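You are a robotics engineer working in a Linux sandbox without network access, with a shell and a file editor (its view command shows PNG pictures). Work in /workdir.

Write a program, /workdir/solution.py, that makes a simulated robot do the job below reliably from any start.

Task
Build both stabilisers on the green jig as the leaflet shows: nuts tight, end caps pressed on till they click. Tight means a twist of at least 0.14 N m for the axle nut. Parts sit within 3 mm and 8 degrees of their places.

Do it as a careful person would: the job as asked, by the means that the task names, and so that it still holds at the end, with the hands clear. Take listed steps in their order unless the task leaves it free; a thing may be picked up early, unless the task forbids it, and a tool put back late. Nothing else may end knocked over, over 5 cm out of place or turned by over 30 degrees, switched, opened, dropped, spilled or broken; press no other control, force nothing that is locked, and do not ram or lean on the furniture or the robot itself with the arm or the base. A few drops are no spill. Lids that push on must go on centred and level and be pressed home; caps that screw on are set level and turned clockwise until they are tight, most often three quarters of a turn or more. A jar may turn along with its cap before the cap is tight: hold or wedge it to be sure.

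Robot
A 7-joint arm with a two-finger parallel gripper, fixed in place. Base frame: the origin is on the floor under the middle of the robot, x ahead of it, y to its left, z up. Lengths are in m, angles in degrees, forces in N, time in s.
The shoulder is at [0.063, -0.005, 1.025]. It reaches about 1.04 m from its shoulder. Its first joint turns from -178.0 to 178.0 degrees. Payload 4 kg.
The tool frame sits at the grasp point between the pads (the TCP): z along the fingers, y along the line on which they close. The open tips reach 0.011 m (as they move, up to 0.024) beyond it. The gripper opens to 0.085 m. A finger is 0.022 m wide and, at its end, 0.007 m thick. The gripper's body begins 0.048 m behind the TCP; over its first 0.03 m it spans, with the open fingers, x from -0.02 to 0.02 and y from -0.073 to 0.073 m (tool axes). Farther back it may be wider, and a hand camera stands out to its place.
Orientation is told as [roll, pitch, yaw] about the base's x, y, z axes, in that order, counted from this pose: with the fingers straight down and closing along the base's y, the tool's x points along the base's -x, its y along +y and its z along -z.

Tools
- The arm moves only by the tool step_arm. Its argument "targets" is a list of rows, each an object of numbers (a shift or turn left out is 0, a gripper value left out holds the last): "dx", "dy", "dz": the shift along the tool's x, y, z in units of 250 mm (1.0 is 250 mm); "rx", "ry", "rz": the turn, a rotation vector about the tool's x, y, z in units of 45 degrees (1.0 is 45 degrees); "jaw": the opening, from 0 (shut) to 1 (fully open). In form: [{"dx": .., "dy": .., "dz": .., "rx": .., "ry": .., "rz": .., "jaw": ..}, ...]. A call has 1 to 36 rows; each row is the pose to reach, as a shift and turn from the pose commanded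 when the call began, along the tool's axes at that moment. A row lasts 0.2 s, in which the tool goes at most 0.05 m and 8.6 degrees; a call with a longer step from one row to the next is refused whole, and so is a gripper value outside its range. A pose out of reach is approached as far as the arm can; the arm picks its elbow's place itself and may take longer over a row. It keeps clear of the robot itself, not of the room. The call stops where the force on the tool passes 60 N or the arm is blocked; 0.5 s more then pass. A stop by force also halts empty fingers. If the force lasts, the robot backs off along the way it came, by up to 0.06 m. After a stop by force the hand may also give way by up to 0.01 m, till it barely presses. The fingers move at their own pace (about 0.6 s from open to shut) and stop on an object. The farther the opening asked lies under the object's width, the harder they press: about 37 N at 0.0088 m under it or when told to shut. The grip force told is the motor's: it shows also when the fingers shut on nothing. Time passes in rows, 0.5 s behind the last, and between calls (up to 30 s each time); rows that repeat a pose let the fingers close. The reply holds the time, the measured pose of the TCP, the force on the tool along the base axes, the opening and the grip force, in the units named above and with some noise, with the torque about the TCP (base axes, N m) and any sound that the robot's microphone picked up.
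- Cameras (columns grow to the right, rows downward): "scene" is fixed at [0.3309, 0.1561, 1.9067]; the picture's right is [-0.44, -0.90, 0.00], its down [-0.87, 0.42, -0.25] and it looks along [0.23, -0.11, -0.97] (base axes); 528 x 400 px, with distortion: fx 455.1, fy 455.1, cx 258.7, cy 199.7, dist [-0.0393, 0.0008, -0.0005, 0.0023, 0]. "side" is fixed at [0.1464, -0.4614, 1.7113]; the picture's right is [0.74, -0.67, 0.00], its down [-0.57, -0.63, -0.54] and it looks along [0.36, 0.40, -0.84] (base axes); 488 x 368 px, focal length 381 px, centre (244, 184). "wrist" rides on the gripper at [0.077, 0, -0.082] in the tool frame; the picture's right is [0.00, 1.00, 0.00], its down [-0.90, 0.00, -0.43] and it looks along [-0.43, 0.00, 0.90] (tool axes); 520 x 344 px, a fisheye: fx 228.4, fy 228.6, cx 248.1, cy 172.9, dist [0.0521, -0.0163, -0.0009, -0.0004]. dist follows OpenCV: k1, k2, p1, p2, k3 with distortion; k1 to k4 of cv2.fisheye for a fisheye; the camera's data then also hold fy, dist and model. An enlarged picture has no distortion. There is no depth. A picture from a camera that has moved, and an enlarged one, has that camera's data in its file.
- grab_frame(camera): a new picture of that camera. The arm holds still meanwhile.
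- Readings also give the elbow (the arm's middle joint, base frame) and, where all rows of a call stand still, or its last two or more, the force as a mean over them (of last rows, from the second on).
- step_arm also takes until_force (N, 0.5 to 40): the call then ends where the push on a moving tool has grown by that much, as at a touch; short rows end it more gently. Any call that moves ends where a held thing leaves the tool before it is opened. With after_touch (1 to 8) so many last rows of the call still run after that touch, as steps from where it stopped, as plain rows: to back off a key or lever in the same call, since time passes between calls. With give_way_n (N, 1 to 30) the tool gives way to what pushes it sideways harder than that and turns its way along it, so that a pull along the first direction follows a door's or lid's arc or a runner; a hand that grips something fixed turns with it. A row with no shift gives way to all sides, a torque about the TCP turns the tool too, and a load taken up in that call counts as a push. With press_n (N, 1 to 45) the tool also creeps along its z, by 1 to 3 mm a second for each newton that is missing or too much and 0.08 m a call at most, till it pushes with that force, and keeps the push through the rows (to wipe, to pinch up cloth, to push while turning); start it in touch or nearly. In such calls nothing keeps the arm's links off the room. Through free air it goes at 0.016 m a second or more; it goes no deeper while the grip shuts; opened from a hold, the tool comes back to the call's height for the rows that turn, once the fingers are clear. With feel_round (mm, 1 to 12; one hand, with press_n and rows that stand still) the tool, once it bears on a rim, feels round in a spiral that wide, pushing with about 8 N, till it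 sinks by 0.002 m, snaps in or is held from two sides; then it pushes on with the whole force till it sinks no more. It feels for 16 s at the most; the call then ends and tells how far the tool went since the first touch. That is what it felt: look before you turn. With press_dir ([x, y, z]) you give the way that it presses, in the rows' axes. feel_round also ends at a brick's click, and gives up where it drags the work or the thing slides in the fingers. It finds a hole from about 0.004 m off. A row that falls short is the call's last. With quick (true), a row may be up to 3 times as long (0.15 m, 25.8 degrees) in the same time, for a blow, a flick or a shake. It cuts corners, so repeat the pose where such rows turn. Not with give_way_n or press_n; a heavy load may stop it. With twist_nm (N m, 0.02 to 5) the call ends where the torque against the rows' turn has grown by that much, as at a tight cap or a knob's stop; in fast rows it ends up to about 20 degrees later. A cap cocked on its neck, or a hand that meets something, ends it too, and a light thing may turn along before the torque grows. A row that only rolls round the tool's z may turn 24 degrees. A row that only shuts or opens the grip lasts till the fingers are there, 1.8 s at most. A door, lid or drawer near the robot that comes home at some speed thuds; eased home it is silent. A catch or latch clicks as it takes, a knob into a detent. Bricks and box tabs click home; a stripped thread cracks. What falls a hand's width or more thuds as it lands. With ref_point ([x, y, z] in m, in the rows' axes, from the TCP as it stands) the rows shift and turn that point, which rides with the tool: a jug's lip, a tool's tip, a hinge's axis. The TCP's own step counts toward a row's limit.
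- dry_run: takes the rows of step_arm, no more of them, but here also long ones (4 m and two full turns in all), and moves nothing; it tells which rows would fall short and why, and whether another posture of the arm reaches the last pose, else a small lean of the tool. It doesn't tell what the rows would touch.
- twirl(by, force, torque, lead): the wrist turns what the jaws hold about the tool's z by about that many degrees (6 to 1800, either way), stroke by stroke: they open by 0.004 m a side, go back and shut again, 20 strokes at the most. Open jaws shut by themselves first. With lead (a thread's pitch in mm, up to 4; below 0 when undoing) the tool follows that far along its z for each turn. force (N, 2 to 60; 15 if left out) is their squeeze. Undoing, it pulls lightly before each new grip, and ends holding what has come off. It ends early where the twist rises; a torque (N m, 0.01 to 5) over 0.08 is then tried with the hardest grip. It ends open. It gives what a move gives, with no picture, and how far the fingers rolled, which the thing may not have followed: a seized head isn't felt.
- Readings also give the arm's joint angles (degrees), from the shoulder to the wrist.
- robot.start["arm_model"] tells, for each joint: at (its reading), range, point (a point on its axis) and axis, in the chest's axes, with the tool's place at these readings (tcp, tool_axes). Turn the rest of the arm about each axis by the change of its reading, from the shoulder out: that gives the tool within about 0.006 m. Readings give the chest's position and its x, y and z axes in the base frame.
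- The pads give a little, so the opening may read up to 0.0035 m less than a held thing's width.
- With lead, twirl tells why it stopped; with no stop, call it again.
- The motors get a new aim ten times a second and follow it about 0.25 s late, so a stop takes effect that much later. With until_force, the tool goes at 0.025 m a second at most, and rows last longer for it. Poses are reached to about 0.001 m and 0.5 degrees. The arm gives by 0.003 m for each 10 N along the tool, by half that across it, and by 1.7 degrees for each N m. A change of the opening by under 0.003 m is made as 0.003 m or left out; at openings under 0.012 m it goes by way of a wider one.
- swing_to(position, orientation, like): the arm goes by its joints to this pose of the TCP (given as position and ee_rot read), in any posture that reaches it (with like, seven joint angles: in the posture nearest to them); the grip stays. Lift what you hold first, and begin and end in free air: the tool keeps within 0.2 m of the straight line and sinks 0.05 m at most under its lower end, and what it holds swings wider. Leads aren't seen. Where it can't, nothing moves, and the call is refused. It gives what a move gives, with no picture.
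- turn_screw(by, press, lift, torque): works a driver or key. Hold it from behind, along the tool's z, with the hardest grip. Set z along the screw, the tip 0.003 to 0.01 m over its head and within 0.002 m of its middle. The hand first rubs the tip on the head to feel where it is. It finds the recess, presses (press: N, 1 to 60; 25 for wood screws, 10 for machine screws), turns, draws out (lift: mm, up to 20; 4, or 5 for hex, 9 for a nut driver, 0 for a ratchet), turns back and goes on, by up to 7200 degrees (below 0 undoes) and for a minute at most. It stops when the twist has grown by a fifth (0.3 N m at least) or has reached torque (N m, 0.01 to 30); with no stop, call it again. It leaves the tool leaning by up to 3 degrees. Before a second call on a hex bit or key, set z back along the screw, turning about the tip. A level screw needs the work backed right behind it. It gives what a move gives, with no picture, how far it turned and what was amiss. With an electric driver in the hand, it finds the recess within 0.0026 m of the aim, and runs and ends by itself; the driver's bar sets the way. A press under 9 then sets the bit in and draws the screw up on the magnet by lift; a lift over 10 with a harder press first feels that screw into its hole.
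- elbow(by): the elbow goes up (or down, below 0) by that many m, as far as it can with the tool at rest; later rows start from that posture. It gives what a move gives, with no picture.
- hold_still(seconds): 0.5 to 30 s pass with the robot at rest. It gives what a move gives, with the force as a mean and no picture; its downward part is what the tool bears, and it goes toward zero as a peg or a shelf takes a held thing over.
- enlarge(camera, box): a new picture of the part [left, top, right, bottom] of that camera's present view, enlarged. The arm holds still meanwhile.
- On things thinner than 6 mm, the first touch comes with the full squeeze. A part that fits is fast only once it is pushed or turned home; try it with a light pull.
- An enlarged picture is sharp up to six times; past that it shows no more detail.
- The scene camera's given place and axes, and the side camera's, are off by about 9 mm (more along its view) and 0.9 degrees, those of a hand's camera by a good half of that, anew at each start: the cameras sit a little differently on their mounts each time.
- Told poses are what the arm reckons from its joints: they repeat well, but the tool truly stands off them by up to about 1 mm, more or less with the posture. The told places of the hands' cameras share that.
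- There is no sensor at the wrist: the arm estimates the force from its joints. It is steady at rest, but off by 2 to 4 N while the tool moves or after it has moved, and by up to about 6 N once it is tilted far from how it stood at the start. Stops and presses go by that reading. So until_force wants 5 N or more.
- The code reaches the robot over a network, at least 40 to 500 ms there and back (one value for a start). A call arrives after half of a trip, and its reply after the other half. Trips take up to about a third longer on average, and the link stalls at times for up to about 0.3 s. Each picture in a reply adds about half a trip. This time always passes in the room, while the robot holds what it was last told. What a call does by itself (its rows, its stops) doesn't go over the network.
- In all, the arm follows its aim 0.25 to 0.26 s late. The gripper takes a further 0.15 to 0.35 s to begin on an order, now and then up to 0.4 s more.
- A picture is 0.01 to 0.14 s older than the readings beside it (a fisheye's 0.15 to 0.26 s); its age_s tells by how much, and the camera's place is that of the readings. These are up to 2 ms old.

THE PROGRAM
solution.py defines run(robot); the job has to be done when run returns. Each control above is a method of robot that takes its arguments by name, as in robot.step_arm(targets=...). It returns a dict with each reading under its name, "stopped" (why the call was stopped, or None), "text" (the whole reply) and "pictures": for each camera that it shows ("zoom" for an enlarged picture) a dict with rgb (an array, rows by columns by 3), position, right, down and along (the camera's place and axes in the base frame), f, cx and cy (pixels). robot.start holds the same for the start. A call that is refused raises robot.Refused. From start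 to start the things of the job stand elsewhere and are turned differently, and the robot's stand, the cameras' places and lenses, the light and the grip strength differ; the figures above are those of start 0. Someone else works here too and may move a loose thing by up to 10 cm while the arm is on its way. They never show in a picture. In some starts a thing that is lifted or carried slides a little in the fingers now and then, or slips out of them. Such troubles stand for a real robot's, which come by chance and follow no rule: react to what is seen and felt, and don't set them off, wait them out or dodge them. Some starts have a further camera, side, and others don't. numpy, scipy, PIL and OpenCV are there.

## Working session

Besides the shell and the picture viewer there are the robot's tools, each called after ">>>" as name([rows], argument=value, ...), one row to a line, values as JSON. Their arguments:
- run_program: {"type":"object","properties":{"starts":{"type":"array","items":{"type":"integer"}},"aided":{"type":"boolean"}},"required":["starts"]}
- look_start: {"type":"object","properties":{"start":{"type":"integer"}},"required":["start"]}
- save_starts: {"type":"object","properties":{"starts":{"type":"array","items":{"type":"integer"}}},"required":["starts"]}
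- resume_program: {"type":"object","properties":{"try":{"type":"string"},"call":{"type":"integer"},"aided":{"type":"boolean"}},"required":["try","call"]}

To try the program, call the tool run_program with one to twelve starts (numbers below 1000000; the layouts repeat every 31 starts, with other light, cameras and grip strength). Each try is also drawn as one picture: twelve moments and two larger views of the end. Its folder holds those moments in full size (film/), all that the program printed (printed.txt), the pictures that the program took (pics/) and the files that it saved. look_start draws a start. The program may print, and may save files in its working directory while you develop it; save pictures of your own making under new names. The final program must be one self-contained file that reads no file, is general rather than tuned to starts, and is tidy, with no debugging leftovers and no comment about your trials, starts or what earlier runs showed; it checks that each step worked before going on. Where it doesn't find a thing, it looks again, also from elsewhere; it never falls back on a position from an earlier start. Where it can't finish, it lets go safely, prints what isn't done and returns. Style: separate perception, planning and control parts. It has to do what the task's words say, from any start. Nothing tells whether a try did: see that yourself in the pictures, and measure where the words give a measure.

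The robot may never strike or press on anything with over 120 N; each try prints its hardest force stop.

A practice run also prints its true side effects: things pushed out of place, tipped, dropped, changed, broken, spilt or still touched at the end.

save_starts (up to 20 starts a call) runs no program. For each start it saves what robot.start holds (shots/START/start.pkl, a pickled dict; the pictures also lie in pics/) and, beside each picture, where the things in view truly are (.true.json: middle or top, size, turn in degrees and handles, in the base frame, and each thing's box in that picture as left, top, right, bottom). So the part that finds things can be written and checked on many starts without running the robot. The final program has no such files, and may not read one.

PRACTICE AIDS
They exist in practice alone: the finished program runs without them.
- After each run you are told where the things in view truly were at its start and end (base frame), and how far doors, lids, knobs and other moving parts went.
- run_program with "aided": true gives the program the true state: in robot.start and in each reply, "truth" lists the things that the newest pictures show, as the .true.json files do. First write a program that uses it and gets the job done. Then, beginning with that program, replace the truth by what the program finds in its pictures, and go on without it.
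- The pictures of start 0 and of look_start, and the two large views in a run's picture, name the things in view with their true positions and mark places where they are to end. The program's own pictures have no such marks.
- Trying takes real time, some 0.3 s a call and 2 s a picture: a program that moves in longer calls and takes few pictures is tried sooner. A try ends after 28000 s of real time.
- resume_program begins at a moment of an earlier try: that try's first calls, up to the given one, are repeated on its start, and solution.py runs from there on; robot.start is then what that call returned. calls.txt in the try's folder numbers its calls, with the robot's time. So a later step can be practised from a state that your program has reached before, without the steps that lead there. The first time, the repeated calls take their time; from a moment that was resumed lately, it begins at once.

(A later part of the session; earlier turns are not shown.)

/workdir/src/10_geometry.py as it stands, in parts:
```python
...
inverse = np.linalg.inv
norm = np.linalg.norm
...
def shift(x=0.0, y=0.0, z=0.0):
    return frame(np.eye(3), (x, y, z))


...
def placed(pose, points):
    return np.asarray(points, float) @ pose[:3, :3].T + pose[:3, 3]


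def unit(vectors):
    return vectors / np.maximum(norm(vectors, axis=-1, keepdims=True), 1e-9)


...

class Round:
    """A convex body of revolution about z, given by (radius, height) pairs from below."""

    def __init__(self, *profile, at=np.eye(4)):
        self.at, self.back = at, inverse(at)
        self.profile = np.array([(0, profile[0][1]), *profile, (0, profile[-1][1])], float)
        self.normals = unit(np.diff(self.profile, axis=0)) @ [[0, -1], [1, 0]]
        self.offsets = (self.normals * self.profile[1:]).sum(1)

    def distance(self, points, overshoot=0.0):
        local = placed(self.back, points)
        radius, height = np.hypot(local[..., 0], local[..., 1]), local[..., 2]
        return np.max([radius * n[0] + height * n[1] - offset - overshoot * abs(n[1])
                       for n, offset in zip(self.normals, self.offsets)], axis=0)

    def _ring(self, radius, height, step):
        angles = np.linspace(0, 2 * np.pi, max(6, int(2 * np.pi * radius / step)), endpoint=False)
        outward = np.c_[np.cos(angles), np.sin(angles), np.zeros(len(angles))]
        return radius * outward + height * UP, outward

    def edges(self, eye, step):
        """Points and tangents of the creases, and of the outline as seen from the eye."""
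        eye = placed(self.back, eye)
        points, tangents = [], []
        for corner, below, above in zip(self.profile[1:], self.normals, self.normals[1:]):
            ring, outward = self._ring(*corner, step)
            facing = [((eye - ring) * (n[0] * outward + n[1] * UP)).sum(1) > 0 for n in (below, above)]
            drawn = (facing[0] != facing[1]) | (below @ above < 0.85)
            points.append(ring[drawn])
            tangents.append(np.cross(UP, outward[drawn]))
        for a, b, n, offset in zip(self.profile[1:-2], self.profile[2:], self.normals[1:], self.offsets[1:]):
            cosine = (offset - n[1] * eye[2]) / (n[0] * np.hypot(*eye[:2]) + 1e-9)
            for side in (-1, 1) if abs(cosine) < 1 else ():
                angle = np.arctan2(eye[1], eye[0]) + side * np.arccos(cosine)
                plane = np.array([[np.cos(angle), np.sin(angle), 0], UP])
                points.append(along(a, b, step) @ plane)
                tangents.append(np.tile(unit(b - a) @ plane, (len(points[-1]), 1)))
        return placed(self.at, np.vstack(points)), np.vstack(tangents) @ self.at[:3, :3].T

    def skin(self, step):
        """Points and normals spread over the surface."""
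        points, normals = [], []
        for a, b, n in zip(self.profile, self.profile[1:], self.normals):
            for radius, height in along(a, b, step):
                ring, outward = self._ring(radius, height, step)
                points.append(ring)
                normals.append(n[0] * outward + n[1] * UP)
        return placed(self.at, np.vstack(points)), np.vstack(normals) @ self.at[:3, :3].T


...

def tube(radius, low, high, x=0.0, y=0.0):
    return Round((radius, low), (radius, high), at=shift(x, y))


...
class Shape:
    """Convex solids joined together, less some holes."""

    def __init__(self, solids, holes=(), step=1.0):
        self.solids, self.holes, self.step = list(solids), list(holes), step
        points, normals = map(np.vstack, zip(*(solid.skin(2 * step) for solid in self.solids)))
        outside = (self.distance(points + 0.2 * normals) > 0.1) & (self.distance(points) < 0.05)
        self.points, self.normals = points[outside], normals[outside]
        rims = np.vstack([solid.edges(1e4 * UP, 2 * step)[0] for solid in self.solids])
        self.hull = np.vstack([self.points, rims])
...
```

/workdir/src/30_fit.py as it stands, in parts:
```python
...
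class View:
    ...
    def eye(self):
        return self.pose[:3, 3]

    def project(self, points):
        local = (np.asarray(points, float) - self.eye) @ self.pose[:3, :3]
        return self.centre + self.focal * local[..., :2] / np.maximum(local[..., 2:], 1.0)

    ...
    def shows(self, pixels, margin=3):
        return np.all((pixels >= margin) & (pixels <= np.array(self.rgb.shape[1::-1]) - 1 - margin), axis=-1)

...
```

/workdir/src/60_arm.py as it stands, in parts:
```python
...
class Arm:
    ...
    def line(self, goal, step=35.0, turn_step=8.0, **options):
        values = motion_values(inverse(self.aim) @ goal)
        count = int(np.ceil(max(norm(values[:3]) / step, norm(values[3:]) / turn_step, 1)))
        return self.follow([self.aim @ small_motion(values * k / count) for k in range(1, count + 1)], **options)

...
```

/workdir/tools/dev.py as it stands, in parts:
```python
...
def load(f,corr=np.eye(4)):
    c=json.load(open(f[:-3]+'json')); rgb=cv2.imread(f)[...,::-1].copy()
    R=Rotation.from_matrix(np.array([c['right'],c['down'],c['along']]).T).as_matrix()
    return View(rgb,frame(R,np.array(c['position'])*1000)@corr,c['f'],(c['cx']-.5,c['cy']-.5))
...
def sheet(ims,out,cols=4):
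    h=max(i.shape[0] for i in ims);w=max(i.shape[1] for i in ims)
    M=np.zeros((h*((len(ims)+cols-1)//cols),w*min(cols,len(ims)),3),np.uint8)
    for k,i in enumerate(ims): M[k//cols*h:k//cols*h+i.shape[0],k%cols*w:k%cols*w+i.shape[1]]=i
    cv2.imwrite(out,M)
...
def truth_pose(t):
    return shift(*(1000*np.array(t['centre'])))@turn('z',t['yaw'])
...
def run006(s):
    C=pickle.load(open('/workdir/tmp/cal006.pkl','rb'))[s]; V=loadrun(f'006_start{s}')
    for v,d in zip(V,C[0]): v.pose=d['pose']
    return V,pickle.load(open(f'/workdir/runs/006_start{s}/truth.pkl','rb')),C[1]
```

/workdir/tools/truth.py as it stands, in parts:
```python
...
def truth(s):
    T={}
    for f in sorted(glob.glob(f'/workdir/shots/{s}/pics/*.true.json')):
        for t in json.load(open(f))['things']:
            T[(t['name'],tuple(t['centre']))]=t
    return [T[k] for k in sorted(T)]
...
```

```bash
cd /workdir && cat exp/devhead.py tools/dev.py tools/mont.py tools/truth.py exp/e4.py; cat tmp/dims.py
```

```text
import pickle as _pk, time as _time
_LOG=open('log.txt','w'); _T0=_time.time()
np.set_printoptions(precision=2,suppress=True,linewidth=200)
def log(*a): print(f'[{_time.time()-_T0:.0f}]',*a,file=_LOG,flush=True)
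_VIEWS=[]
_look=Camera.look
def _look2(self,*a,tag='',**k):
    v=_look(self,*a,**k)
    _VIEWS.append(dict(pose=v.pose,tool=v.tool,focal=v.focal,centre=v.centre,tag=tag,args=a,opening=self.arm.opening,joints=self.arm.joints,corr=self.correction))
    _pk.dump(_VIEWS,open('views.pkl','wb'))
    return v
Camera.look=_look2
import glob,json,os,pickle,sys
for f in sorted(glob.glob('/workdir/src/*.py')):
    exec(compile(open(f).read(),f,'exec'))
np.set_printoptions(precision=2,suppress=True,linewidth=170)
def load(f,corr=np.eye(4)):
    c=json.load(open(f[:-3]+'json')); rgb=cv2.imread(f)[...,::-1].copy()
    R=Rotation.from_matrix(np.array([c['right'],c['down'],c['along']]).T).as_matrix()
    return View(rgb,frame(R,np.array(c['position'])*1000)@corr,c['f'],(c['cx']-.5,c['cy']-.5))
def overlay(view,items,k=1,text=None,screened=True):
    im=cv2.resize(view.rgb[...,::-1].copy(),None,fx=k,fy=k,interpolation=cv2.INTER_CUBIC)
    for shape,pose in items:
        o=Outline(view,shape,pose,screened)
        if len(o.points)==0: continue
        px,_=o.drawn(pose); _,_,off,cl=o.measure(pose,3)
        for p,a,c in zip(px,off,cl):
            q=np.round((p+.5)*k-.5).astype(int)
            cv2.circle(im,(int(q[0]),int(q[1])),1 if k>=1 else 0,(0,255,0) if abs(a)<1.8 and c>.4 else (255,0,255),-1)
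    if text: cv2.putText(im,text,(3,14),0,.45,(0,255,255),1)
    return im
def sheet(ims,out,cols=4):
    h=max(i.shape[0] for i in ims);w=max(i.shape[1] for i in ims)
    M=np.zeros((h*((len(ims)+cols-1)//cols),w*min(cols,len(ims)),3),np.uint8)
    for k,i in enumerate(ims): M[k//cols*h:k//cols*h+i.shape[0],k%cols*w:k%cols*w+i.shape[1]]=i
    cv2.imwrite(out,M)
def loadrun(run):
    D=pickle.load(open(f'/workdir/runs/{run}/views.pkl','rb')); F=sorted(glob.glob(f'/workdir/runs/{run}/pics/*zoom.png'),key=lambda f:int(f.split('/')[-1].split('_')[0]))
    out=[]
    for d,f in zip(D,F):
        v=View(cv2.imread(f)[...,::-1].copy(),d['pose'],d['focal'],d['centre']); v.tool=d['tool']; v.d=d; v.tag=d['tag']; v.file=f; out.append(v)
    return out
def truth_pose(t):
    return shift(*(1000*np.array(t['centre'])))@turn('z',t['yaw'])
def calib006(run):
    V=loadrun(run); T=pickle.load(open(f'/workdir/runs/{run}/truth.pkl','rb'))
    j=[t for t in T if 'jig' in t['name']][0]
    J=shift(1000*j['centre'][0],1000*j['centre'][1],762)@turn('z',j['yaw'])
    D=[]
    for i,v in enumerate([v for v in V if v.tag=='cal']):
        m,P=slide(v,SOCKET,J@shift(*SOCKETS[i%2],7.5),15,.7); q,P=refine([v],SOCKET,P,[5,5,5,1,1,5])
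        o=Outline(v,SOCKET,P); px,n,off,cl=o.measure(P,3); k=(cl>.5)&(abs(off)<1.5)
        D.append((v,v.pose.copy(),o.points[k],px[k],n[k],i%2))
    def res(x):
        out=[]
        for v,p0,pts,px,n,i in D:
            v.pose=p0@small_motion(x[:6]); P=J@shift(*x[6:9])@turn('z',x[9])@shift(x[10]*(2*i-1),-48,7.5)
            out.append(((v.project(placed(P,pts))-px)*n).sum(1)*v.pixel_size(P[:3,3])); v.pose=p0
        return np.concatenate(out)
    o=least_squares(res,np.r_[np.zeros(10),72])
    print(run,o.x,np.sqrt(np.mean(o.fun**2)))
    for v in V: v.pose=v.pose@small_motion(o.x[:6])
    return V,T,J@shift(*o.x[6:9])@turn('z',o.x[9])
from scipy.spatial import cKDTree
def fitdims(make,x0,cases,slack=[3,3,3,2,2,5],iters=4,reach=6):
    x=np.array(x0,float); poses=[c[1] for c in cases]
    for it in range(iters):
        S=make(*x); obs=[]
        for i,(vs,_) in enumerate(cases):
            q,poses[i]=refine(vs,S,poses[i],slack)
            for v in vs:
                o=Outline(v,S,poses[i]); px,n,off,cl=o.measure(poses[i],reach if it<iters-2 else 3); obs.append((v,i,px[cl>.5]))
        def res(y):
            S=make(*y[:len(x)]); out=[]
            for v,i,px in obs:
                P=shift(*y[len(x)+3*i:len(x)+3*i+3])@poses[i]
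                d,n=Outline(v,S,P,False).drawn(P); k=cKDTree(d).query(px)[1]
                out.append(np.abs(((px-d[k])*n[k]).sum(1)))
            return np.r_[np.concatenate(out),(y[:len(x)]-x0)*.3]
        y0=np.r_[x,np.zeros(3*len(cases))]
        def jac(y):
            r=res(y); return np.array([np.clip((res(y+.01*e)-r)/.01,-20,20) for e in np.eye(len(y))]).T
        o=least_squares(res,y0,jac,loss='soft_l1',f_scale=.7,max_nfev=5); x=o.x[:len(x)]
        poses=[shift(*o.x[len(x)+3*i:len(x)+3*i+3])@p for i,p in enumerate(poses)]
    return x,poses
def run006(s):
    C=pickle.load(open('/workdir/tmp/cal006.pkl','rb'))[s]; V=loadrun(f'006_start{s}')
    for v,d in zip(V,C[0]): v.pose=d['pose']
    return V,pickle.load(open(f'/workdir/runs/006_start{s}/truth.pkl','rb')),C[1]
import sys
from PIL import Image, ImageDraw
def mont(files,out,cols=2,scale=1.0,label=True):
    ims=[Image.open(f).convert('RGB') for f in files]
    ims=[i.resize((int(i.width*scale),int(i.height*scale)),Image.LANCZOS) for i in ims]
    w=max(i.width for i in ims);h=max(i.height for i in ims)
    rows=(len(ims)+cols-1)//cols
    M=Image.new('RGB',(w*cols,h*rows))
    for k,i in enumerate(ims):
        M.paste(i,((k%cols)*w,(k//cols)*h))
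        if label: ImageDraw.Draw(M).text(((k%cols)*w+3,(k//cols)*h+3),'/'.join(files[k].split('/')[-3::2]),fill=(255,255,0))
    M.save(out)
if __name__=='__main__':
    mont(sys.argv[4:],sys.argv[1],int(sys.argv[2]),float(sys.argv[3]))
import json,glob,sys
def truth(s):
    T={}
    for f in sorted(glob.glob(f'/workdir/shots/{s}/pics/*.true.json')):
        for t in json.load(open(f))['things']:
            T[(t['name'],tuple(t['centre']))]=t
    return [T[k] for k in sorted(T)]
if __name__=='__main__':
    import collections
    names=sys.argv[1].split(',')
    for s in range(20):
        T=truth(s)
        print(s,len(T),' | '.join(f"{t['name'].split()[-1]} {t['centre']} {t['yaw']:.0f} {t['tilt']}" for t in T if t['name'].split()[-1] in names))
def run(robot):
    arm=Arm(robot); cam=Camera(robot,arm); T=robot.start['truth']
    _pk.dump(T,open('truth.pkl','wb'))
    j=[t for t in T if 'jig' in t['name']][0]
    J=shift(1000*j['centre'][0],1000*j['centre'][1],762)@turn('z',j['yaw'])
    def az(P): return heading(np.array(P[:2])-[60,0])
    def view(P,rel,lean,dist,off=0):
        A=tool_axes(az(P)+rel,lean); C=A@cam.mount@turn('x',off)
        arm.move(shift(*(P-placed(C,[0,0,dist])))@A); log(arm.stopped,arm.joints)
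    a=az(arm.pose[:3,3])
    arm.move(shift(*arm.pose[:2,3],1080)@tool_axes(a-100,-10))
    arm.move(shift(60)@turn('z',a)@shift(380,0,1080)@tool_axes(-180,-35)); log(arm.stopped,arm.joints)
    cam.look(placed(arm.pose@cam.mount,[0,-20,400]),500,tag='wide')
    S=[placed(J,[x,y,7.5]) for x,y in SOCKETS]; M=(S[0]+S[1])/2
    for rel,lean,dist in [(-180,-25,260),(-270,0,220),(-180,10,200),(-90,0,220)]:
        view(M,rel,lean,dist,8)
        for s in S: cam.look(s,35,tag='cal')
    arm.line(arm.aim,opening=30); cam.look(placed(arm.pose,[0,0,15]),25,tag='fing')
    arm.line(arm.aim,opening=85)
    view(placed(J,[0,0,50]),-180,-35,300,8); cam.look(placed(J,[0,0,30]),150,tag='jig')
    for x in (-500,-300,-100,100,300,500):
        P=placed(J,[x,-90,-22])
        for lean in range(-15,-60,-5):
            A=tool_axes(j['yaw']+90-180+0.5*(az(P)-j['yaw']-90),lean); C=A@cam.mount@turn('x',10)
            G=shift(*(P-placed(C,[0,0,400])))@A
            if norm(placed(G,[0,0,-310])-[60,0,1025])<710: break
        arm.move(G); log(lean,arm.stopped,arm.joints)
        for y in (-175,10): cam.look(placed(J,[x,y,-22]),125,tag='survey')
    seen=set()
    for t in T:
        P=1000*np.array(t['centre']); n=t['name'].split()[-1]
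        if n=='jig' or np.hypot(P[0]-60,P[1])>(740 if t['tilt']>20 else 640) or (n in seen and t['tilt']<20): continue
        seen.add(n); big=n in('wheel','bracket','bolt')
        view(P,-180,-25,330)
        for rel,lean in ([(-110,0),(-250,0)] if np.hypot(P[0]-60,P[1])<700 else [(-150,-25),(-210,-25)]):
            view(P,rel,lean,290 if big else 250); cam.look(P,{'wheel':65,'bracket':90,'bolt':45}.get(n,25),tag=n)
        view(P,-180,-25,330)
exec(open('/workdir/tools/dev.py').read())
R={s:run006(s) for s in (7,10,13,15,19)}
def ring(ro,ri,h): return Shape([tube(ro,0,h)],[tube(ri,0,h)],.7)
def nut(af,ri,h): return Shape([hexagon(af,0,h)],[tube(ri,0,h)],.7)
def bolt(af,hh,fr,ft,sr,L,tr,ch): return Shape([hexagon(af,0,hh),tube(fr,hh,ft),Round((sr,ft-.5),(sr,L-ch),(tr,L))],step=1)
def wheel(hr,br,H,ri,ro,rh,t1,th,t2,t2h):
    m=H/2
    return Shape([tube(hr,0,H),tube(ri,m-rh,m+rh),tube(ro,m-rh,m+rh),Round((t1,m-rh),(t2,m-t2h),(t2,m+t2h),(t1,m+rh))],[tube(br,0,H)],1.5)
def bracket(w,t,y0,y1,y2,y3,rise,yh,r0,r1):
    A=frame([[0,0,1],[1,0,0],[0,1,0]],(0,0,0)); k=t*np.tan(np.arctan2(rise,y2-y1)/2)
    return Shape([Prism([(y0,0),(y1,0),(y1-k,t),(y0,t)],-w,w,A),Prism([(y1,0),(y2,rise),(y2-k,rise+t),(y1-k,t)],-w,w,A),Prism([(y2,rise),(y3,rise),(y3,rise+t),(y2-k,rise+t)],-w,w,A)],[tube(r0,0,t),tube(r1,rise,rise+t,0,yh)],2)
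M={'bush':(ring,[6.8,5.2,38]),'washer':(ring,[12,5.3,2]),'spacer':(ring,[9.5,5.4,12]),'nut':(nut,[17,5.1,10]),'bolt':(bolt,[17,7,11.5,9,4.9,89,4,1]),
 'wheel':(wheel,[15,7.4,37,40.5,44,11,52,12,57.5,5]),'bracket':(bracket,[15,4,-17,32,92,149,60,131,5.7,5.7])}
ims=[]
for n in sys.argv[1:]:
    make,x0=M[n]; cases=[]
    for s,(V,T,J) in R.items():
        vs=[v for v in V if v.tag==n]
        for a,b in zip(vs[::2],vs[1::2]):
            t=[t for t in T if np.allclose(1000*np.array(t['centre']),a.d['args'][0])][0]; S=make(*x0)
            if s in(7,13): continue
            if n=='bolt' and t['tilt']==98: H=[shift(*a.d['args'][0])@turn('z',y)@turn('y',98)@turn('z',r) for y in range(0,360,4) for r in (0,30)]
            elif n=='wheel' and t['tilt']: H=[shift(*a.d['args'][0])@turn('z',y)@turn('y',t['tilt']) for y in range(0,360,15)]
            elif t['tilt']>5: continue
            else: H=[truth_pose(t)@turn('z',y) for y in ((0,30) if n in('nut','bolt') else (0,))]
            m,P=max((slide(a,S,h@shift(*-S.middle),5,.6) for h in H),key=lambda r:r[0])
            q,P=refine([a,b],S,P,[3,3,.05,1,1,10],reach=1.5); cases.append(([a,b],P))
    x,poses=fitdims(make,x0,cases[:4]); print(n,x)
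    for (vs,_),P in zip(cases,poses):
        print('  ',P[:3,3],tilt_of(P).round(2),heading(P[:3,0]).round(1),refine(vs,make(*x),P,[1]*6)[0].round(2))
    for (vs,_),P in list(zip(cases,poses))[:2 if n in('bolt','wheel') else 0]: ims+=[overlay(v,[(make(*x),P)]) for v in vs]
sheet(ims,'tmp/b.png',4)
```

View /workdir/start0/pics/000_scene.png

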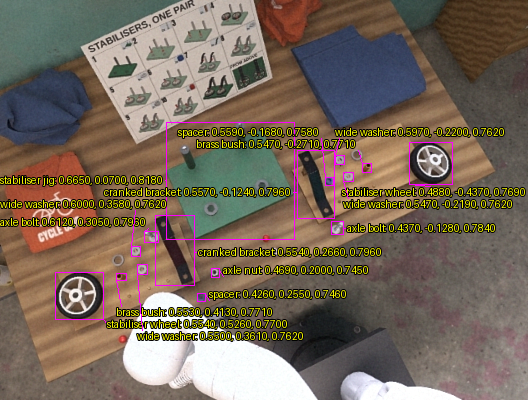

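```bash
cd /workdir && ls tmp pics runs/006_start19 runs/006_start19/pics | head -120; python - <<'E'
import json
T=json.load(open('shots/0/pics/000_scene.true.json'))
print(T.keys())
for t in T['things']: print(t)
E
```

```text
pics:

runs/006_start19:
calls.txt
film
film.png
log.txt
pics
printed.txt
solution.py
truth.pkl
views.pkl

runs/006_start19/pics:
000_scene.json
000_scene.png
000_side.json
000_side.png
000_wrist.json
000_wrist.png
005_zoom.json
005_zoom.png
009_zoom.json
009_zoom.png
010_zoom.json
010_zoom.png
014_zoom.json
014_zoom.png
015_zoom.json
015_zoom.png
018_zoom.json
018_zoom.png
019_zoom.json
019_zoom.png
023_zoom.json
023_zoom.png
024_zoom.json
024_zoom.png
027_zoom.json
027_zoom.png
032_zoom.json
032_zoom.png
036_zoom.json
036_zoom.png
037_zoom.json
037_zoom.png
040_zoom.json
040_zoom.png
041_zoom.json
041_zoom.png
045_zoom.json
045_zoom.png
046_zoom.json
046_zoom.png
049_zoom.json
049_zoom.png
050_zoom.json
050_zoom.png
054_zoom.json
054_zoom.png
055_zoom.json
055_zoom.png
058_zoom.json
058_zoom.png
059_zoom.json
059_zoom.png
064_zoom.json
064_zoom.png
068_zoom.json
068_zoom.png
074_zoom.json
074_zoom.png
078_zoom.json
078_zoom.png
084_zoom.json
084_zoom.png
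088_zoom.json
088_zoom.png
094_zoom.json
094_zoom.png
098_zoom.json
098_zoom.png
104_zoom.json
104_zoom.png
108_zoom.json
108_zoom.png
114_zoom.json
114_zoom.png
117_zoom.json
117_zoom.png

tmp:
a.png
b.png
cal.py
cal006.pkl
cal2.py
dims.py
t.py
dict_keys(['time_s', 'things'])
{'name': 'stabiliser jig', 'centre': [0.665, 0.07, 0.818], 'size': [0.28, 0.2, 0.156], 'yaw': -90.0, 'tilt': 0, 'foot_top_z': [0.74, 0.896], 'box': [166, 122, 294, 239]}
{'name': 'axle bolt', 'centre': [0.612, 0.305, 0.796], 'size': [0.023, 0.023, 0.089], 'yaw': -22.0, 'tilt': 0, 'foot_top_z': [0.752, 0.841], 'box': [144, 231, 158, 242]}
{'name': 'brass bush', 'centre': [0.553, 0.413, 0.771], 'size': [0.014, 0.013, 0.038], 'yaw': -93.0, 'tilt': 0, 'foot_top_z': [0.752, 0.79], 'box': [116, 273, 126, 280]}
{'name': 'stabiliser wheel', 'centre': [0.554, 0.526, 0.77], 'size': [0.115, 0.115, 0.037], 'yaw': -173.0, 'tilt': 0, 'foot_top_z': [0.752, 0.789], 'box': [55, 272, 103, 319]}
{'name': 'wide washer', 'centre': [0.6, 0.358, 0.762], 'size': [0.024, 0.024, 0.002], 'yaw': -93.0, 'tilt': 0, 'foot_top_z': [0.761, 0.763], 'box': [131, 246, 140, 256]}
{'name': 'wide washer', 'centre': [0.55, 0.361, 0.762], 'size': [0.024, 0.024, 0.002], 'yaw': -93.0, 'tilt': 0, 'foot_top_z': [0.761, 0.763], 'box': [137, 264, 147, 274]}
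{'name': 'spacer', 'centre': [0.426, 0.255, 0.746], 'size': [0.019, 0.019, 0.012], 'yaw': 11.0, 'tilt': 0, 'foot_top_z': [0.74, 0.752], 'box': [197, 293, 205, 301]}
{'name': 'cranked bracket', 'centre': [0.554, 0.266, 0.796], 'size': [0.03, 0.166, 0.064], 'yaw': -93.0, 'tilt': 0, 'foot_top_z': [0.764, 0.828], 'box': [155, 215, 194, 285]}
{'name': 'axle bolt', 'centre': [0.437, -0.128, 0.784], 'size': [0.023, 0.023, 0.089], 'yaw': 107.0, 'tilt': 0, 'foot_top_z': [0.74, 0.829], 'box': [331, 221, 343, 234]}
{'name': 'brass bush', 'centre': [0.547, -0.271, 0.771], 'size': [0.014, 0.013, 0.038], 'yaw': -90.0, 'tilt': 0, 'foot_top_z': [0.752, 0.79], 'box': [362, 163, 371, 172]}
{'name': 'stabiliser wheel', 'centre': [0.488, -0.437, 0.769], 'size': [0.115, 0.115, 0.037], 'yaw': 63.0, 'tilt': 10, 'foot_top_z': [0.736, 0.801], 'box': [409, 142, 452, 184]}
{'name': 'wide washer', 'centre': [0.597, -0.22, 0.762], 'size': [0.024, 0.024, 0.002], 'yaw': -90.0, 'tilt': 0, 'foot_top_z': [0.761, 0.763], 'box': [335, 155, 344, 164]}
{'name': 'wide washer', 'centre': [0.547, -0.219, 0.762], 'size': [0.024, 0.024, 0.002], 'yaw': -90.0, 'tilt': 0, 'foot_top_z': [0.761, 0.763], 'box': [343, 172, 353, 181]}
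{'name': 'spacer', 'centre': [0.559, -0.168, 0.758], 'size': [0.019, 0.019, 0.012], 'yaw': -86.0, 'tilt': 0, 'foot_top_z': [0.752, 0.764], 'box': [325, 177, 333, 185]}
{'name': 'cranked bracket', 'centre': [0.557, -0.124, 0.796], 'size': [0.03, 0.166, 0.064], 'yaw': -90.0, 'tilt': 0, 'foot_top_z': [0.764, 0.828], 'box': [297, 150, 334, 218]}
{'name': 'axle nut', 'centre': [0.469, 0.2, 0.745], 'size': [0.017, 0.02, 0.01], 'yaw': 56.0, 'tilt': 0, 'foot_top_z': [0.74, 0.75], 'box': [211, 268, 219, 277]}
```

```bash
cd /workdir && cat > tmp/t.py <<'E'
exec(open('/workdir/tools/dev.py').read())
V,T,J=run006(19)
print([v.tag for v in V])
sheet([v.rgb[...,::-1] for v in V if v.tag in('survey',)][::2]+[v.rgb[...,::-1] for v in V if v.tag in('wide','jig','fing')],'tmp/a.png',3)
E
python tmp/t.py
```

```text
['wide', 'cal', 'cal', 'cal', 'cal', 'cal', 'cal', 'cal', 'cal', 'fing', 'jig', 'survey', 'survey', 'survey', 'survey', 'survey', 'survey', 'survey', 'survey', 'survey', 'survey', 'survey', 'survey', 'bracket', 'bracket', 'bolt', 'bolt', 'bush', 'bush', 'wheel', 'wheel', 'washer', 'washer', 'spacer', 'spacer']
```

View /workdir/tmp/a.png

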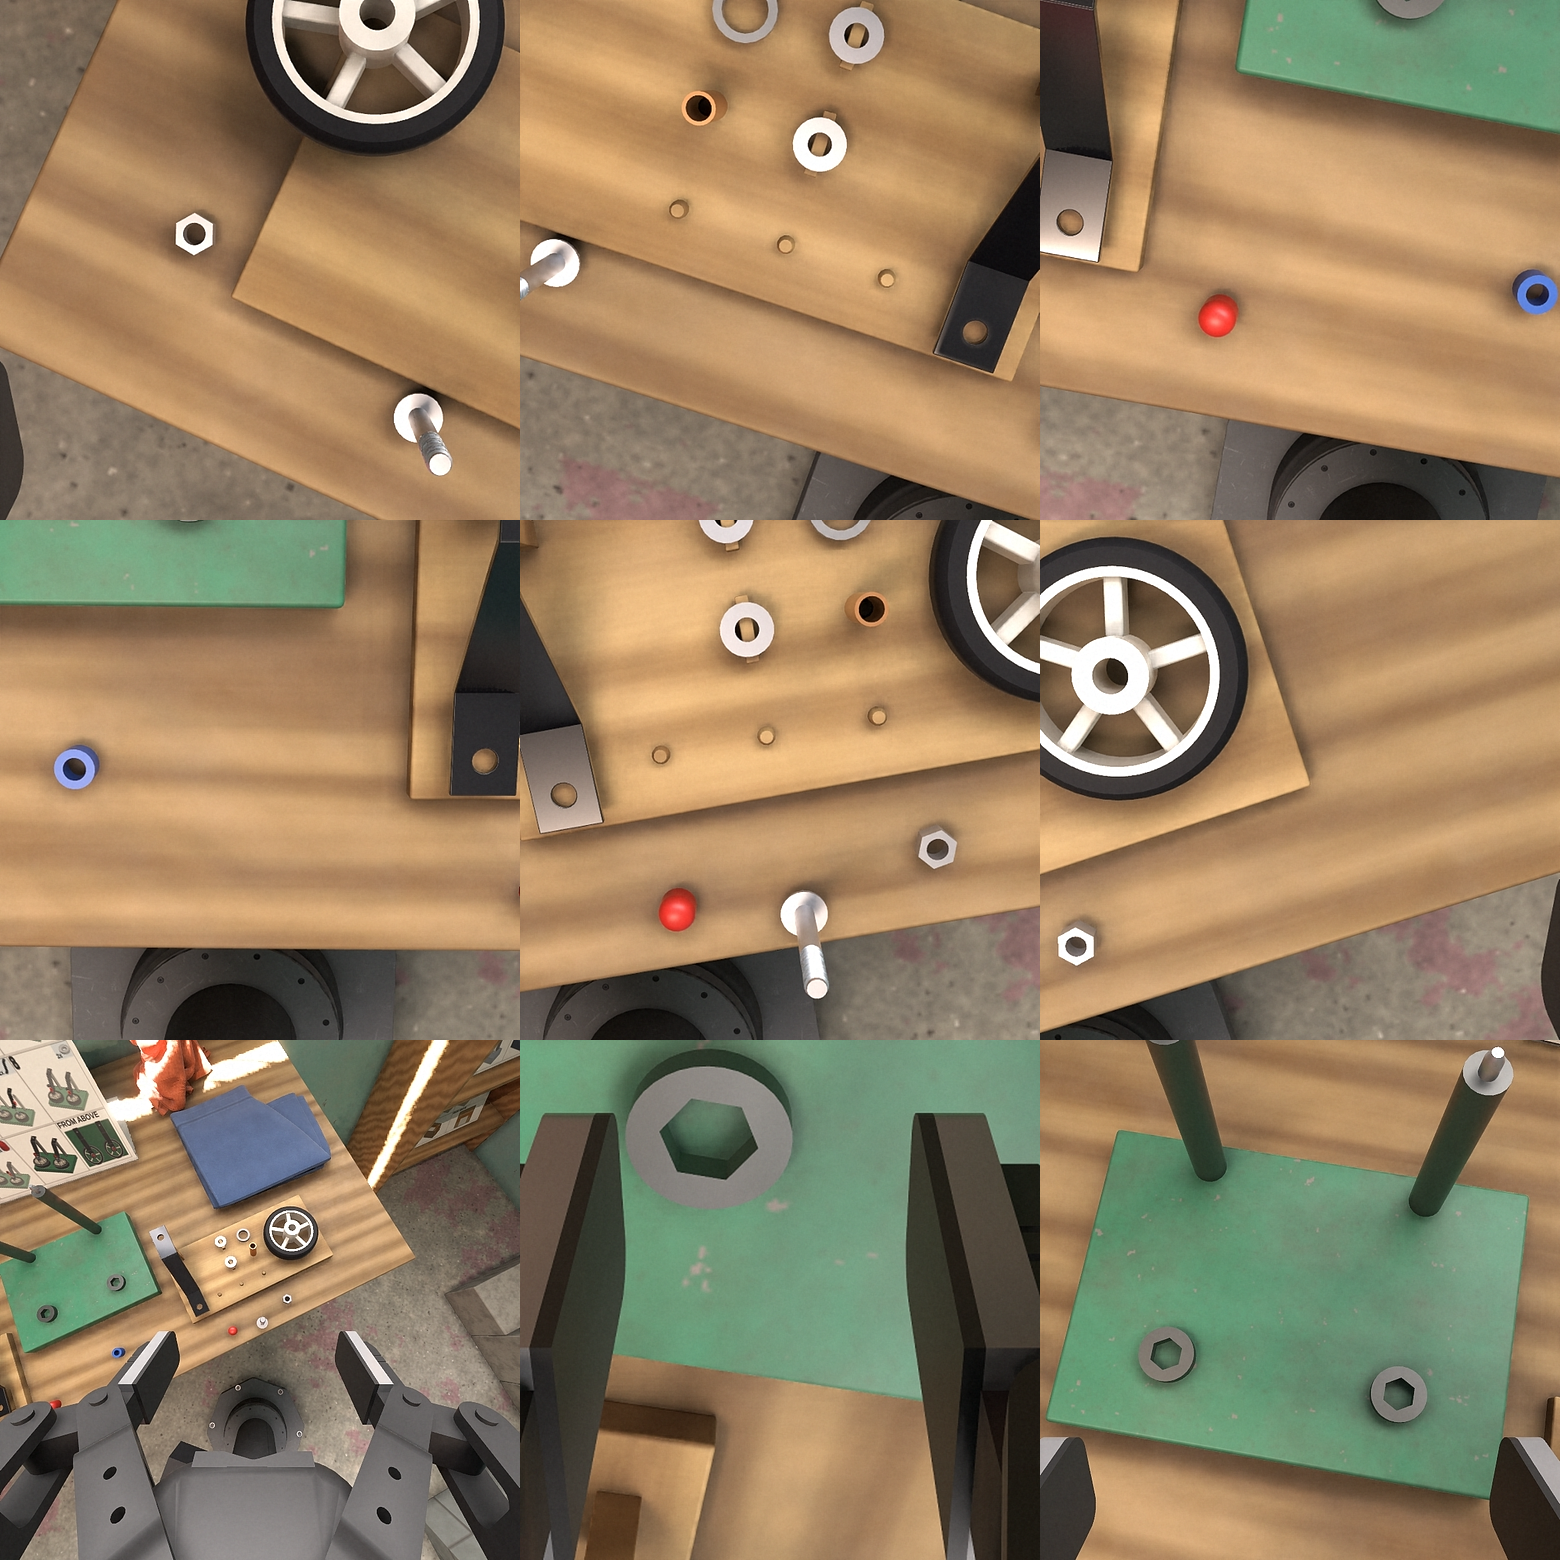

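```bash
cd /workdir && cat > tmp/t.py <<'E'
exec(open('/workdir/tools/dev.py').read())
ims=[]
for s in (19,10):
  V,T,J=run006(s)
  for t in T:
    if 'bracket' not in t['name']: continue
    B=truth_pose(t); B[2,3]=752
    side=np.sign(placed(inverse(J),B[:3,3])[0])
    k=2.2
    xs=np.arange(-40,340,1/k); ys=np.arange(110,-110,-1/k)
    X,Y=np.meshgrid(xs*side,ys); P=placed(B,np.dstack([X,Y,0*X]))
    best=np.full(X.shape,1e9); im=np.zeros(X.shape+(3,),np.uint8)
    for v in V:
        if v.tag!='survey': continue
        px=v.project(P); ok=v.shows(px); d=norm(P-v.eye,axis=-1); m=ok&(d<best)
        im[m]=cv2.remap(v.rgb,px[...,0].astype('f4'),px[...,1].astype('f4'),cv2.INTER_LINEAR)[m]; best[m]=d[m]
    im=im[...,::-1].copy()
    for x in range(-40,340,20):
        cv2.line(im,(int((x+40)*k),0),(int((x+40)*k),8),(0,0,0)); cv2.putText(im,str(x),(int((x+40)*k)-10,20),0,.35,(0,0,0))
    for y in range(-100,110,20):
        cv2.line(im,(0,int((110-y)*k)),(8,int((110-y)*k)),(0,0,0)); cv2.putText(im,str(y),(10,int((110-y)*k)+4),0,.35,(0,0,0))
    ims.append(im)
    print(s,side,[(u['name'].split()[-1],placed(inverse(B),1000*np.array(u['centre'])).round(0).tolist()) for u in T if u['name'].split()[-1] in('washer','bush') and norm(np.array(u['centre'])-t['centre'])<.2])
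sheet(ims,'tmp/a.png',2)
sys.path.insert(0,'tools'); from truth import truth
for s in range(20):
    d=sorted((round(1000*np.hypot(t['centre'][0]-.06,t['centre'][1])),t['name'].split()[-1]) for t in truth(s)); print(s,d[:2],d[-2:])
E
python tmp/t.py
```

```text
19 -1.0 [('bush', [-146.0, -9.0, 19.0]), ('washer', [-95.0, 41.0, 10.0]), ('washer', [-95.0, -10.0, 10.0])]
19 1.0 [('bush', [148.0, -8.0, 19.0]), ('washer', [95.0, 42.0, 10.0]), ('washer', [95.0, -8.0, 10.0])]
10 -1.0 [('bush', [-148.0, -9.0, 19.0]), ('washer', [-95.0, 40.0, 10.0]), ('washer', [-95.0, -9.0, 10.0])]
10 1.0 [('bush', [148.0, -10.0, 19.0]), ('washer', [95.0, 41.0, 10.0]), ('washer', [95.0, -9.0, 10.0])]
0 [(398, 'bolt'), (446, 'spacer')] [(648, 'washer'), (722, 'wheel')]
1 [(333, 'spacer'), (335, 'bolt')] [(638, 'washer'), (735, 'wheel')]
2 [(343, 'bolt'), (371, 'bolt')] [(611, 'bush'), (756, 'wheel')]
3 [(425, 'spacer'), (474, 'nut')] [(696, 'bolt'), (702, 'wheel')]
4 [(452, 'spacer'), (476, 'bolt')] [(743, 'nut'), (761, 'wheel')]
5 [(453, 'bolt'), (475, 'spacer')] [(791, 'wheel'), (866, 'bolt')]
6 [(443, 'bolt'), (513, 'spacer')] [(821, 'spacer'), (864, 'wheel')]
7 [(475, 'spacer'), (543, 'spacer')] [(741, 'wheel'), (805, 'bolt')]
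8 [(384, 'bolt'), (418, 'spacer')] [(682, 'spacer'), (722, 'wheel')]
9 [(367, 'nut'), (415, 'spacer')] [(628, 'bolt'), (674, 'wheel')]
10 [(454, 'bolt'), (513, 'spacer')] [(681, 'wheel'), (710, 'wheel')]
11 [(441, 'spacer'), (448, 'bolt')] [(777, 'spacer'), (781, 'wheel')]
12 [(378, 'bolt'), (449, 'nut')] [(617, 'wheel'), (671, 'wheel')]
13 [(437, 'spacer'), (467, 'spacer')] [(661, 'washer'), (753, 'wheel')]
14 [(518, 'spacer'), (561, 'bolt')] [(735, 'washer'), (737, 'wheel')]
15 [(398, 'nut'), (411, 'bolt')] [(785, 'wheel'), (790, 'bolt')]
16 [(398, 'bolt'), (476, 'spacer')] [(737, 'nut'), (778, 'wheel')]
17 [(385, 'bolt'), (391, 'bolt')] [(705, 'spacer'), (739, 'wheel')]
18 [(341, 'bolt'), (402, 'bracket')] [(720, 'wheel'), (783, 'spacer')]
19 [(419, 'bolt'), (458, 'spacer')] [(816, 'spacer'), (824, 'wheel')]
```

View /workdir/tmp/a.png

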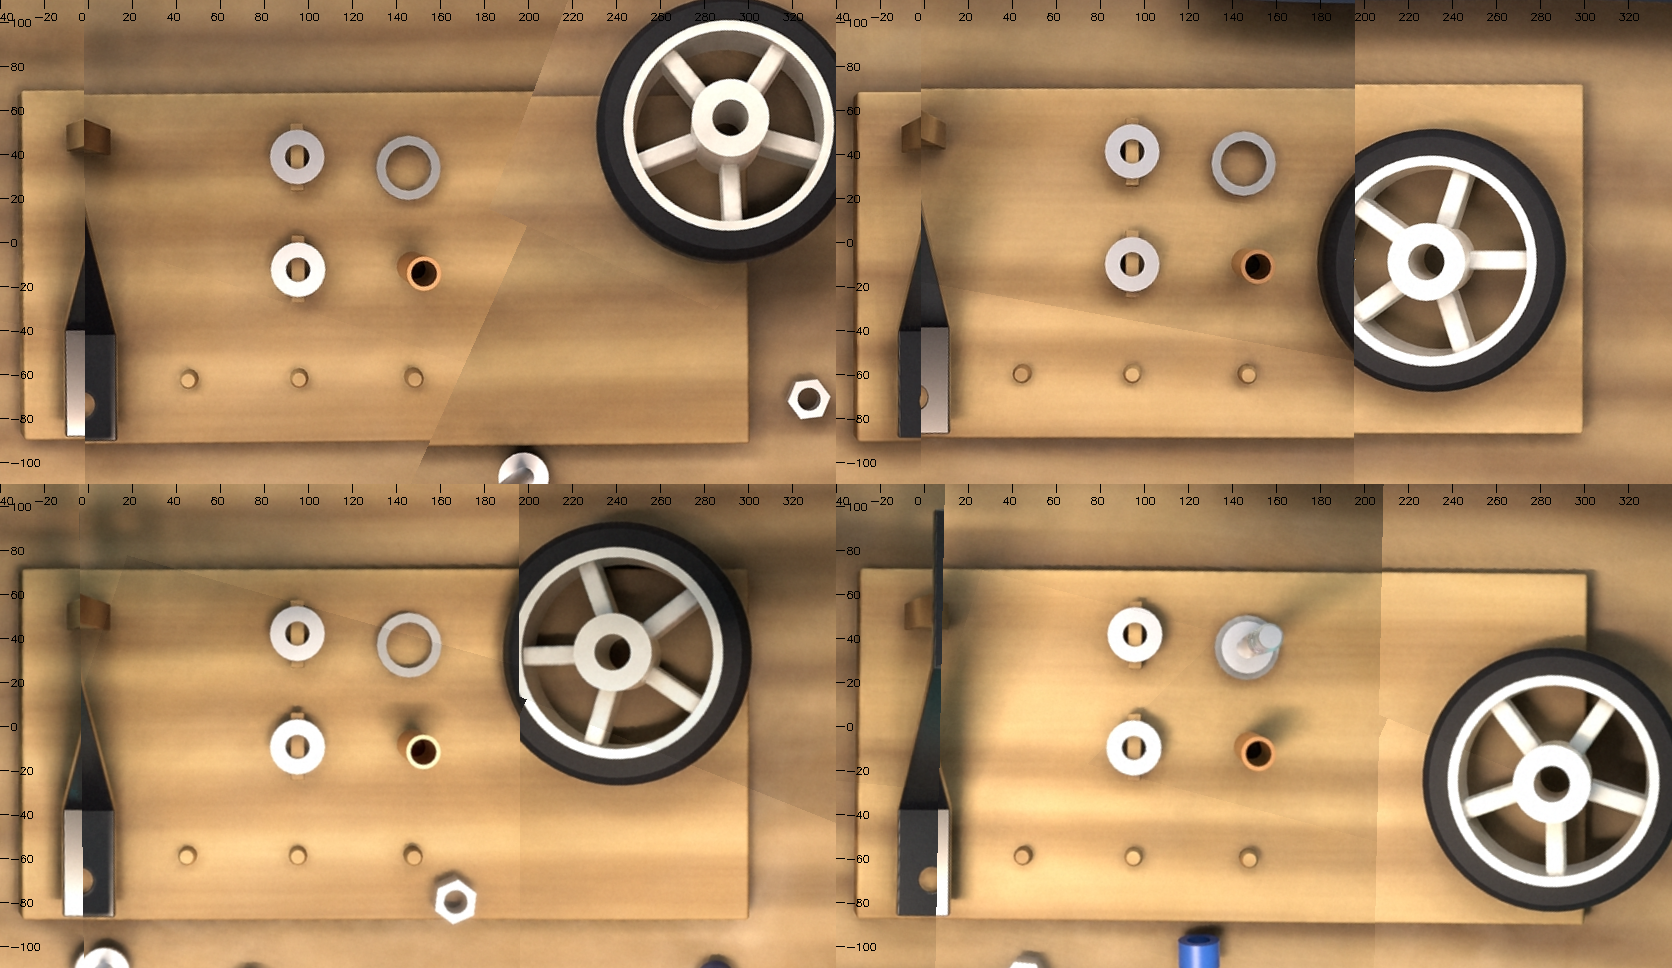

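```bash
cd /workdir && python - <<'E'
import re
s=open('src/10_geometry.py').read()
a=s.index('class Round:'); b=s.index('    def _ring(')
s=s[:a]+'''class Round:
    """A body of revolution about z with a convex section: (radius, height) pairs from below."""

    def __init__(self, *profile, bore=0.0, at=np.eye(4)):
        self.at, self.back = at, inverse(at)
        self.starts = np.array([(bore, profile[0][1]), *profile, (bore, profile[-1][1])], float)
        self.ends = np.roll(self.starts, -1, 0)
        if not bore:
            self.starts, self.ends = self.starts[:-1], self.ends[:-1]
        self.normals = unit(self.ends - self.starts) @ [[0, -1], [1, 0]]
        self.offsets = (self.normals * self.ends).sum(1)

    def distance(self, points, overshoot=0.0):
        local = placed(self.back, points)
        radius, height = np.hypot(local[..., 0], local[..., 1]), local[..., 2]
        return np.max([radius * n[0] + height * n[1] - offset - overshoot * abs(n[1])
                       for n, offset in zip(self.normals, self.offsets)], axis=0)

'''+s[b:]
s=s.replace('''        for corner, below, above in zip(self.profile[1:], self.normals, self.normals[1:]):''','''        for corner, below, above in zip(self.ends, self.normals, np.roll(self.normals, -1, 0)):''')
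s=s.replace('''            drawn = (facing[0] != facing[1]) | (below @ above < 0.85)''','''            drawn = ((facing[0] != facing[1]) | (below @ above < 0.85)) & (corner[0] > 0)''')
s=s.replace('''zip(self.profile[1:-2], self.profile[2:], self.normals[1:], self.offsets[1:])''','''zip(self.starts, self.ends, self.normals, self.offsets)''')
s=s.replace('''zip(self.profile, self.profile[1:], self.normals)''','''zip(self.starts, self.ends, self.normals)''')
s=s.replace('''def tube(radius, low, high, x=0.0, y=0.0):
    return Round((radius, low), (radius, high), at=shift(x, y))''','''def tube(radius, low, high, x=0.0, y=0.0, bore=0.0):
    return Round((radius, low), (radius, high), bore=bore, at=shift(x, y))''')
s=s.replace('"""Convex solids joined together, less some holes."""','"""Solids joined together, less some holes."""')
open('src/10_geometry.py','w').write(s)
E
cat > tmp/t.py <<'E'
exec(open('/workdir/tools/dev.py').read())
ims=[]
for s in (19,10,15):
  V,T,J=run006(s)
  print(s,[(i,v.tag) for i,v in enumerate(V) if i>22])
  ims+=[v.rgb[...,::-1] for v in V if v.tag in ('wheel',)][:2 if s!=15 else 0]
  ims+=[v.rgb[...,::-1] for v in V if v.tag in ('bracket',)][:2 if s==15 else 0]
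sheet(ims,'tmp/a.png',3)
E
python tmp/t.py; cat exp/e5.py; python - <<'E'
import pickle
s=pickle.load(open('/workdir/shots/0/start.pkl','rb'))
print(s['arm_model']); print(s['text'])
E
```

```text
19 [(23, 'bracket'), (24, 'bracket'), (25, 'bolt'), (26, 'bolt'), (27, 'bush'), (28, 'bush'), (29, 'wheel'), (30, 'wheel'), (31, 'washer'), (32, 'washer'), (33, 'spacer'), (34, 'spacer')]
10 [(23, 'bolt'), (24, 'bolt'), (25, 'bush'), (26, 'bush'), (27, 'washer'), (28, 'washer'), (29, 'spacer'), (30, 'spacer'), (31, 'bracket'), (32, 'bracket'), (33, 'spacer'), (34, 'spacer'), (35, 'nut'), (36, 'nut')]
15 [(23, 'bush'), (24, 'bush'), (25, 'washer'), (26, 'washer'), (27, 'spacer'), (28, 'spacer'), (29, 'bracket'), (30, 'bracket'), (31, 'bolt'), (32, 'bolt'), (33, 'wheel'), (34, 'wheel'), (35, 'spacer'), (36, 'spacer'), (37, 'nut'), (38, 'nut')]
def run(robot):
    arm=Arm(robot); cam=Camera(robot,arm)
    c=robot.start['pictures']['scene']; C=1000*np.array(c['position']); log(C)
    def shot(P,r):
        q=np.array([c['right'],c['down'],c['along']])@(P-C); u=c['cx']+c['f']*q[0]/q[2]; v=c['cy']+c['f']*q[1]/q[2]; h=c['f']*r/q[2]
        arm.settle(); robot.enlarge(camera='scene',box=[int(max(0,u-h)),int(max(0,v-h)),int(u+h),int(v+h)])
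        G.append((arm.pose,arm.opening)); _pk.dump(G,open('grip.pkl','wb'))
    G=[]
    P=np.array([420,200,900.])
    arm.move(shift(*arm.pose[:2,3],1000)@tool_axes(-60))
    for side in (0,1):
        d=unit(C-P); z=unit(-UP+d*(d@UP))
        x=d if side==0 else np.cross(d,z)
        if side==1 and x@P<0: x=-x
        arm.move(frame(np.c_[x,np.cross(z,x),z],P)); log(arm.stopped,arm.joints)
        for w in ((85,30,0) if side==0 else (0,)):
            arm.line(arm.aim,opening=w)
            shot(placed(arm.pose,[0,0,-70]),120)
            if w<40: shot(placed(arm.pose,[0,0,0]),35)
{'at': [32.89, 14.33, -10.86, 93.98, 2.83, 72.0, 135.72], 'range': [[-175.0, 175.0], [-126.0, 126.0], [-175.0, 175.0], [2.0, 145.0], [-175.0, 175.0], [-117.0, 117.0], [-175.0, 175.0]], 'point': [[0.06, 0.0, -0.1284], [0.0629, -0.0045, 0.0], [0.1101, 0.0184, 0.2038], [0.1495, 0.0513, 0.408], [0.287, 0.1943, 0.3437], [0.3589, 0.2648, 0.3109], [0.3588, 0.2648, 0.1435]], 'axis': [[0.0, 0.0, 1.0], [-0.543, 0.8397, 0.0], [-0.2079, -0.1344, -0.9689], [-0.6865, 0.7256, 0.0466], [-0.6807, -0.6639, 0.3097], [-0.6983, 0.7158, -0.0003], [0.0002, 0.0007, 1.0]], 'slides': [False, False, False, False, False, False, False], 'tcp': [0.3587, 0.2647, 0.0014], 'tool_axes': [[-1.0, -0.0002, 0.0002], [-0.0002, 1.0, -0.0007], [-0.0002, -0.0007, -1.0]]}
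t: 0.0
position: [0.3587, 0.2645, 1.0263]
ee_rot: [0.0, 0.0, 0.0]
wrist_force: [0.0, 0.0, 0.0]
moment: [0.0, 0.0, 0.0]
grip_width: 0.085
finger_force: 0.1
joint angles: [32.9, 14.3, -10.9, 94.0, 2.8, 72.0, 135.7]
elbow: [0.1488, 0.0512, 1.4329]
chest position: [-0.0001, -0.0001, 1.0246]
chest axes: [[1.0, 0.0, 0.0], [0.0, 1.0, 0.0], [0.0, 0.0, 1.0]]
```

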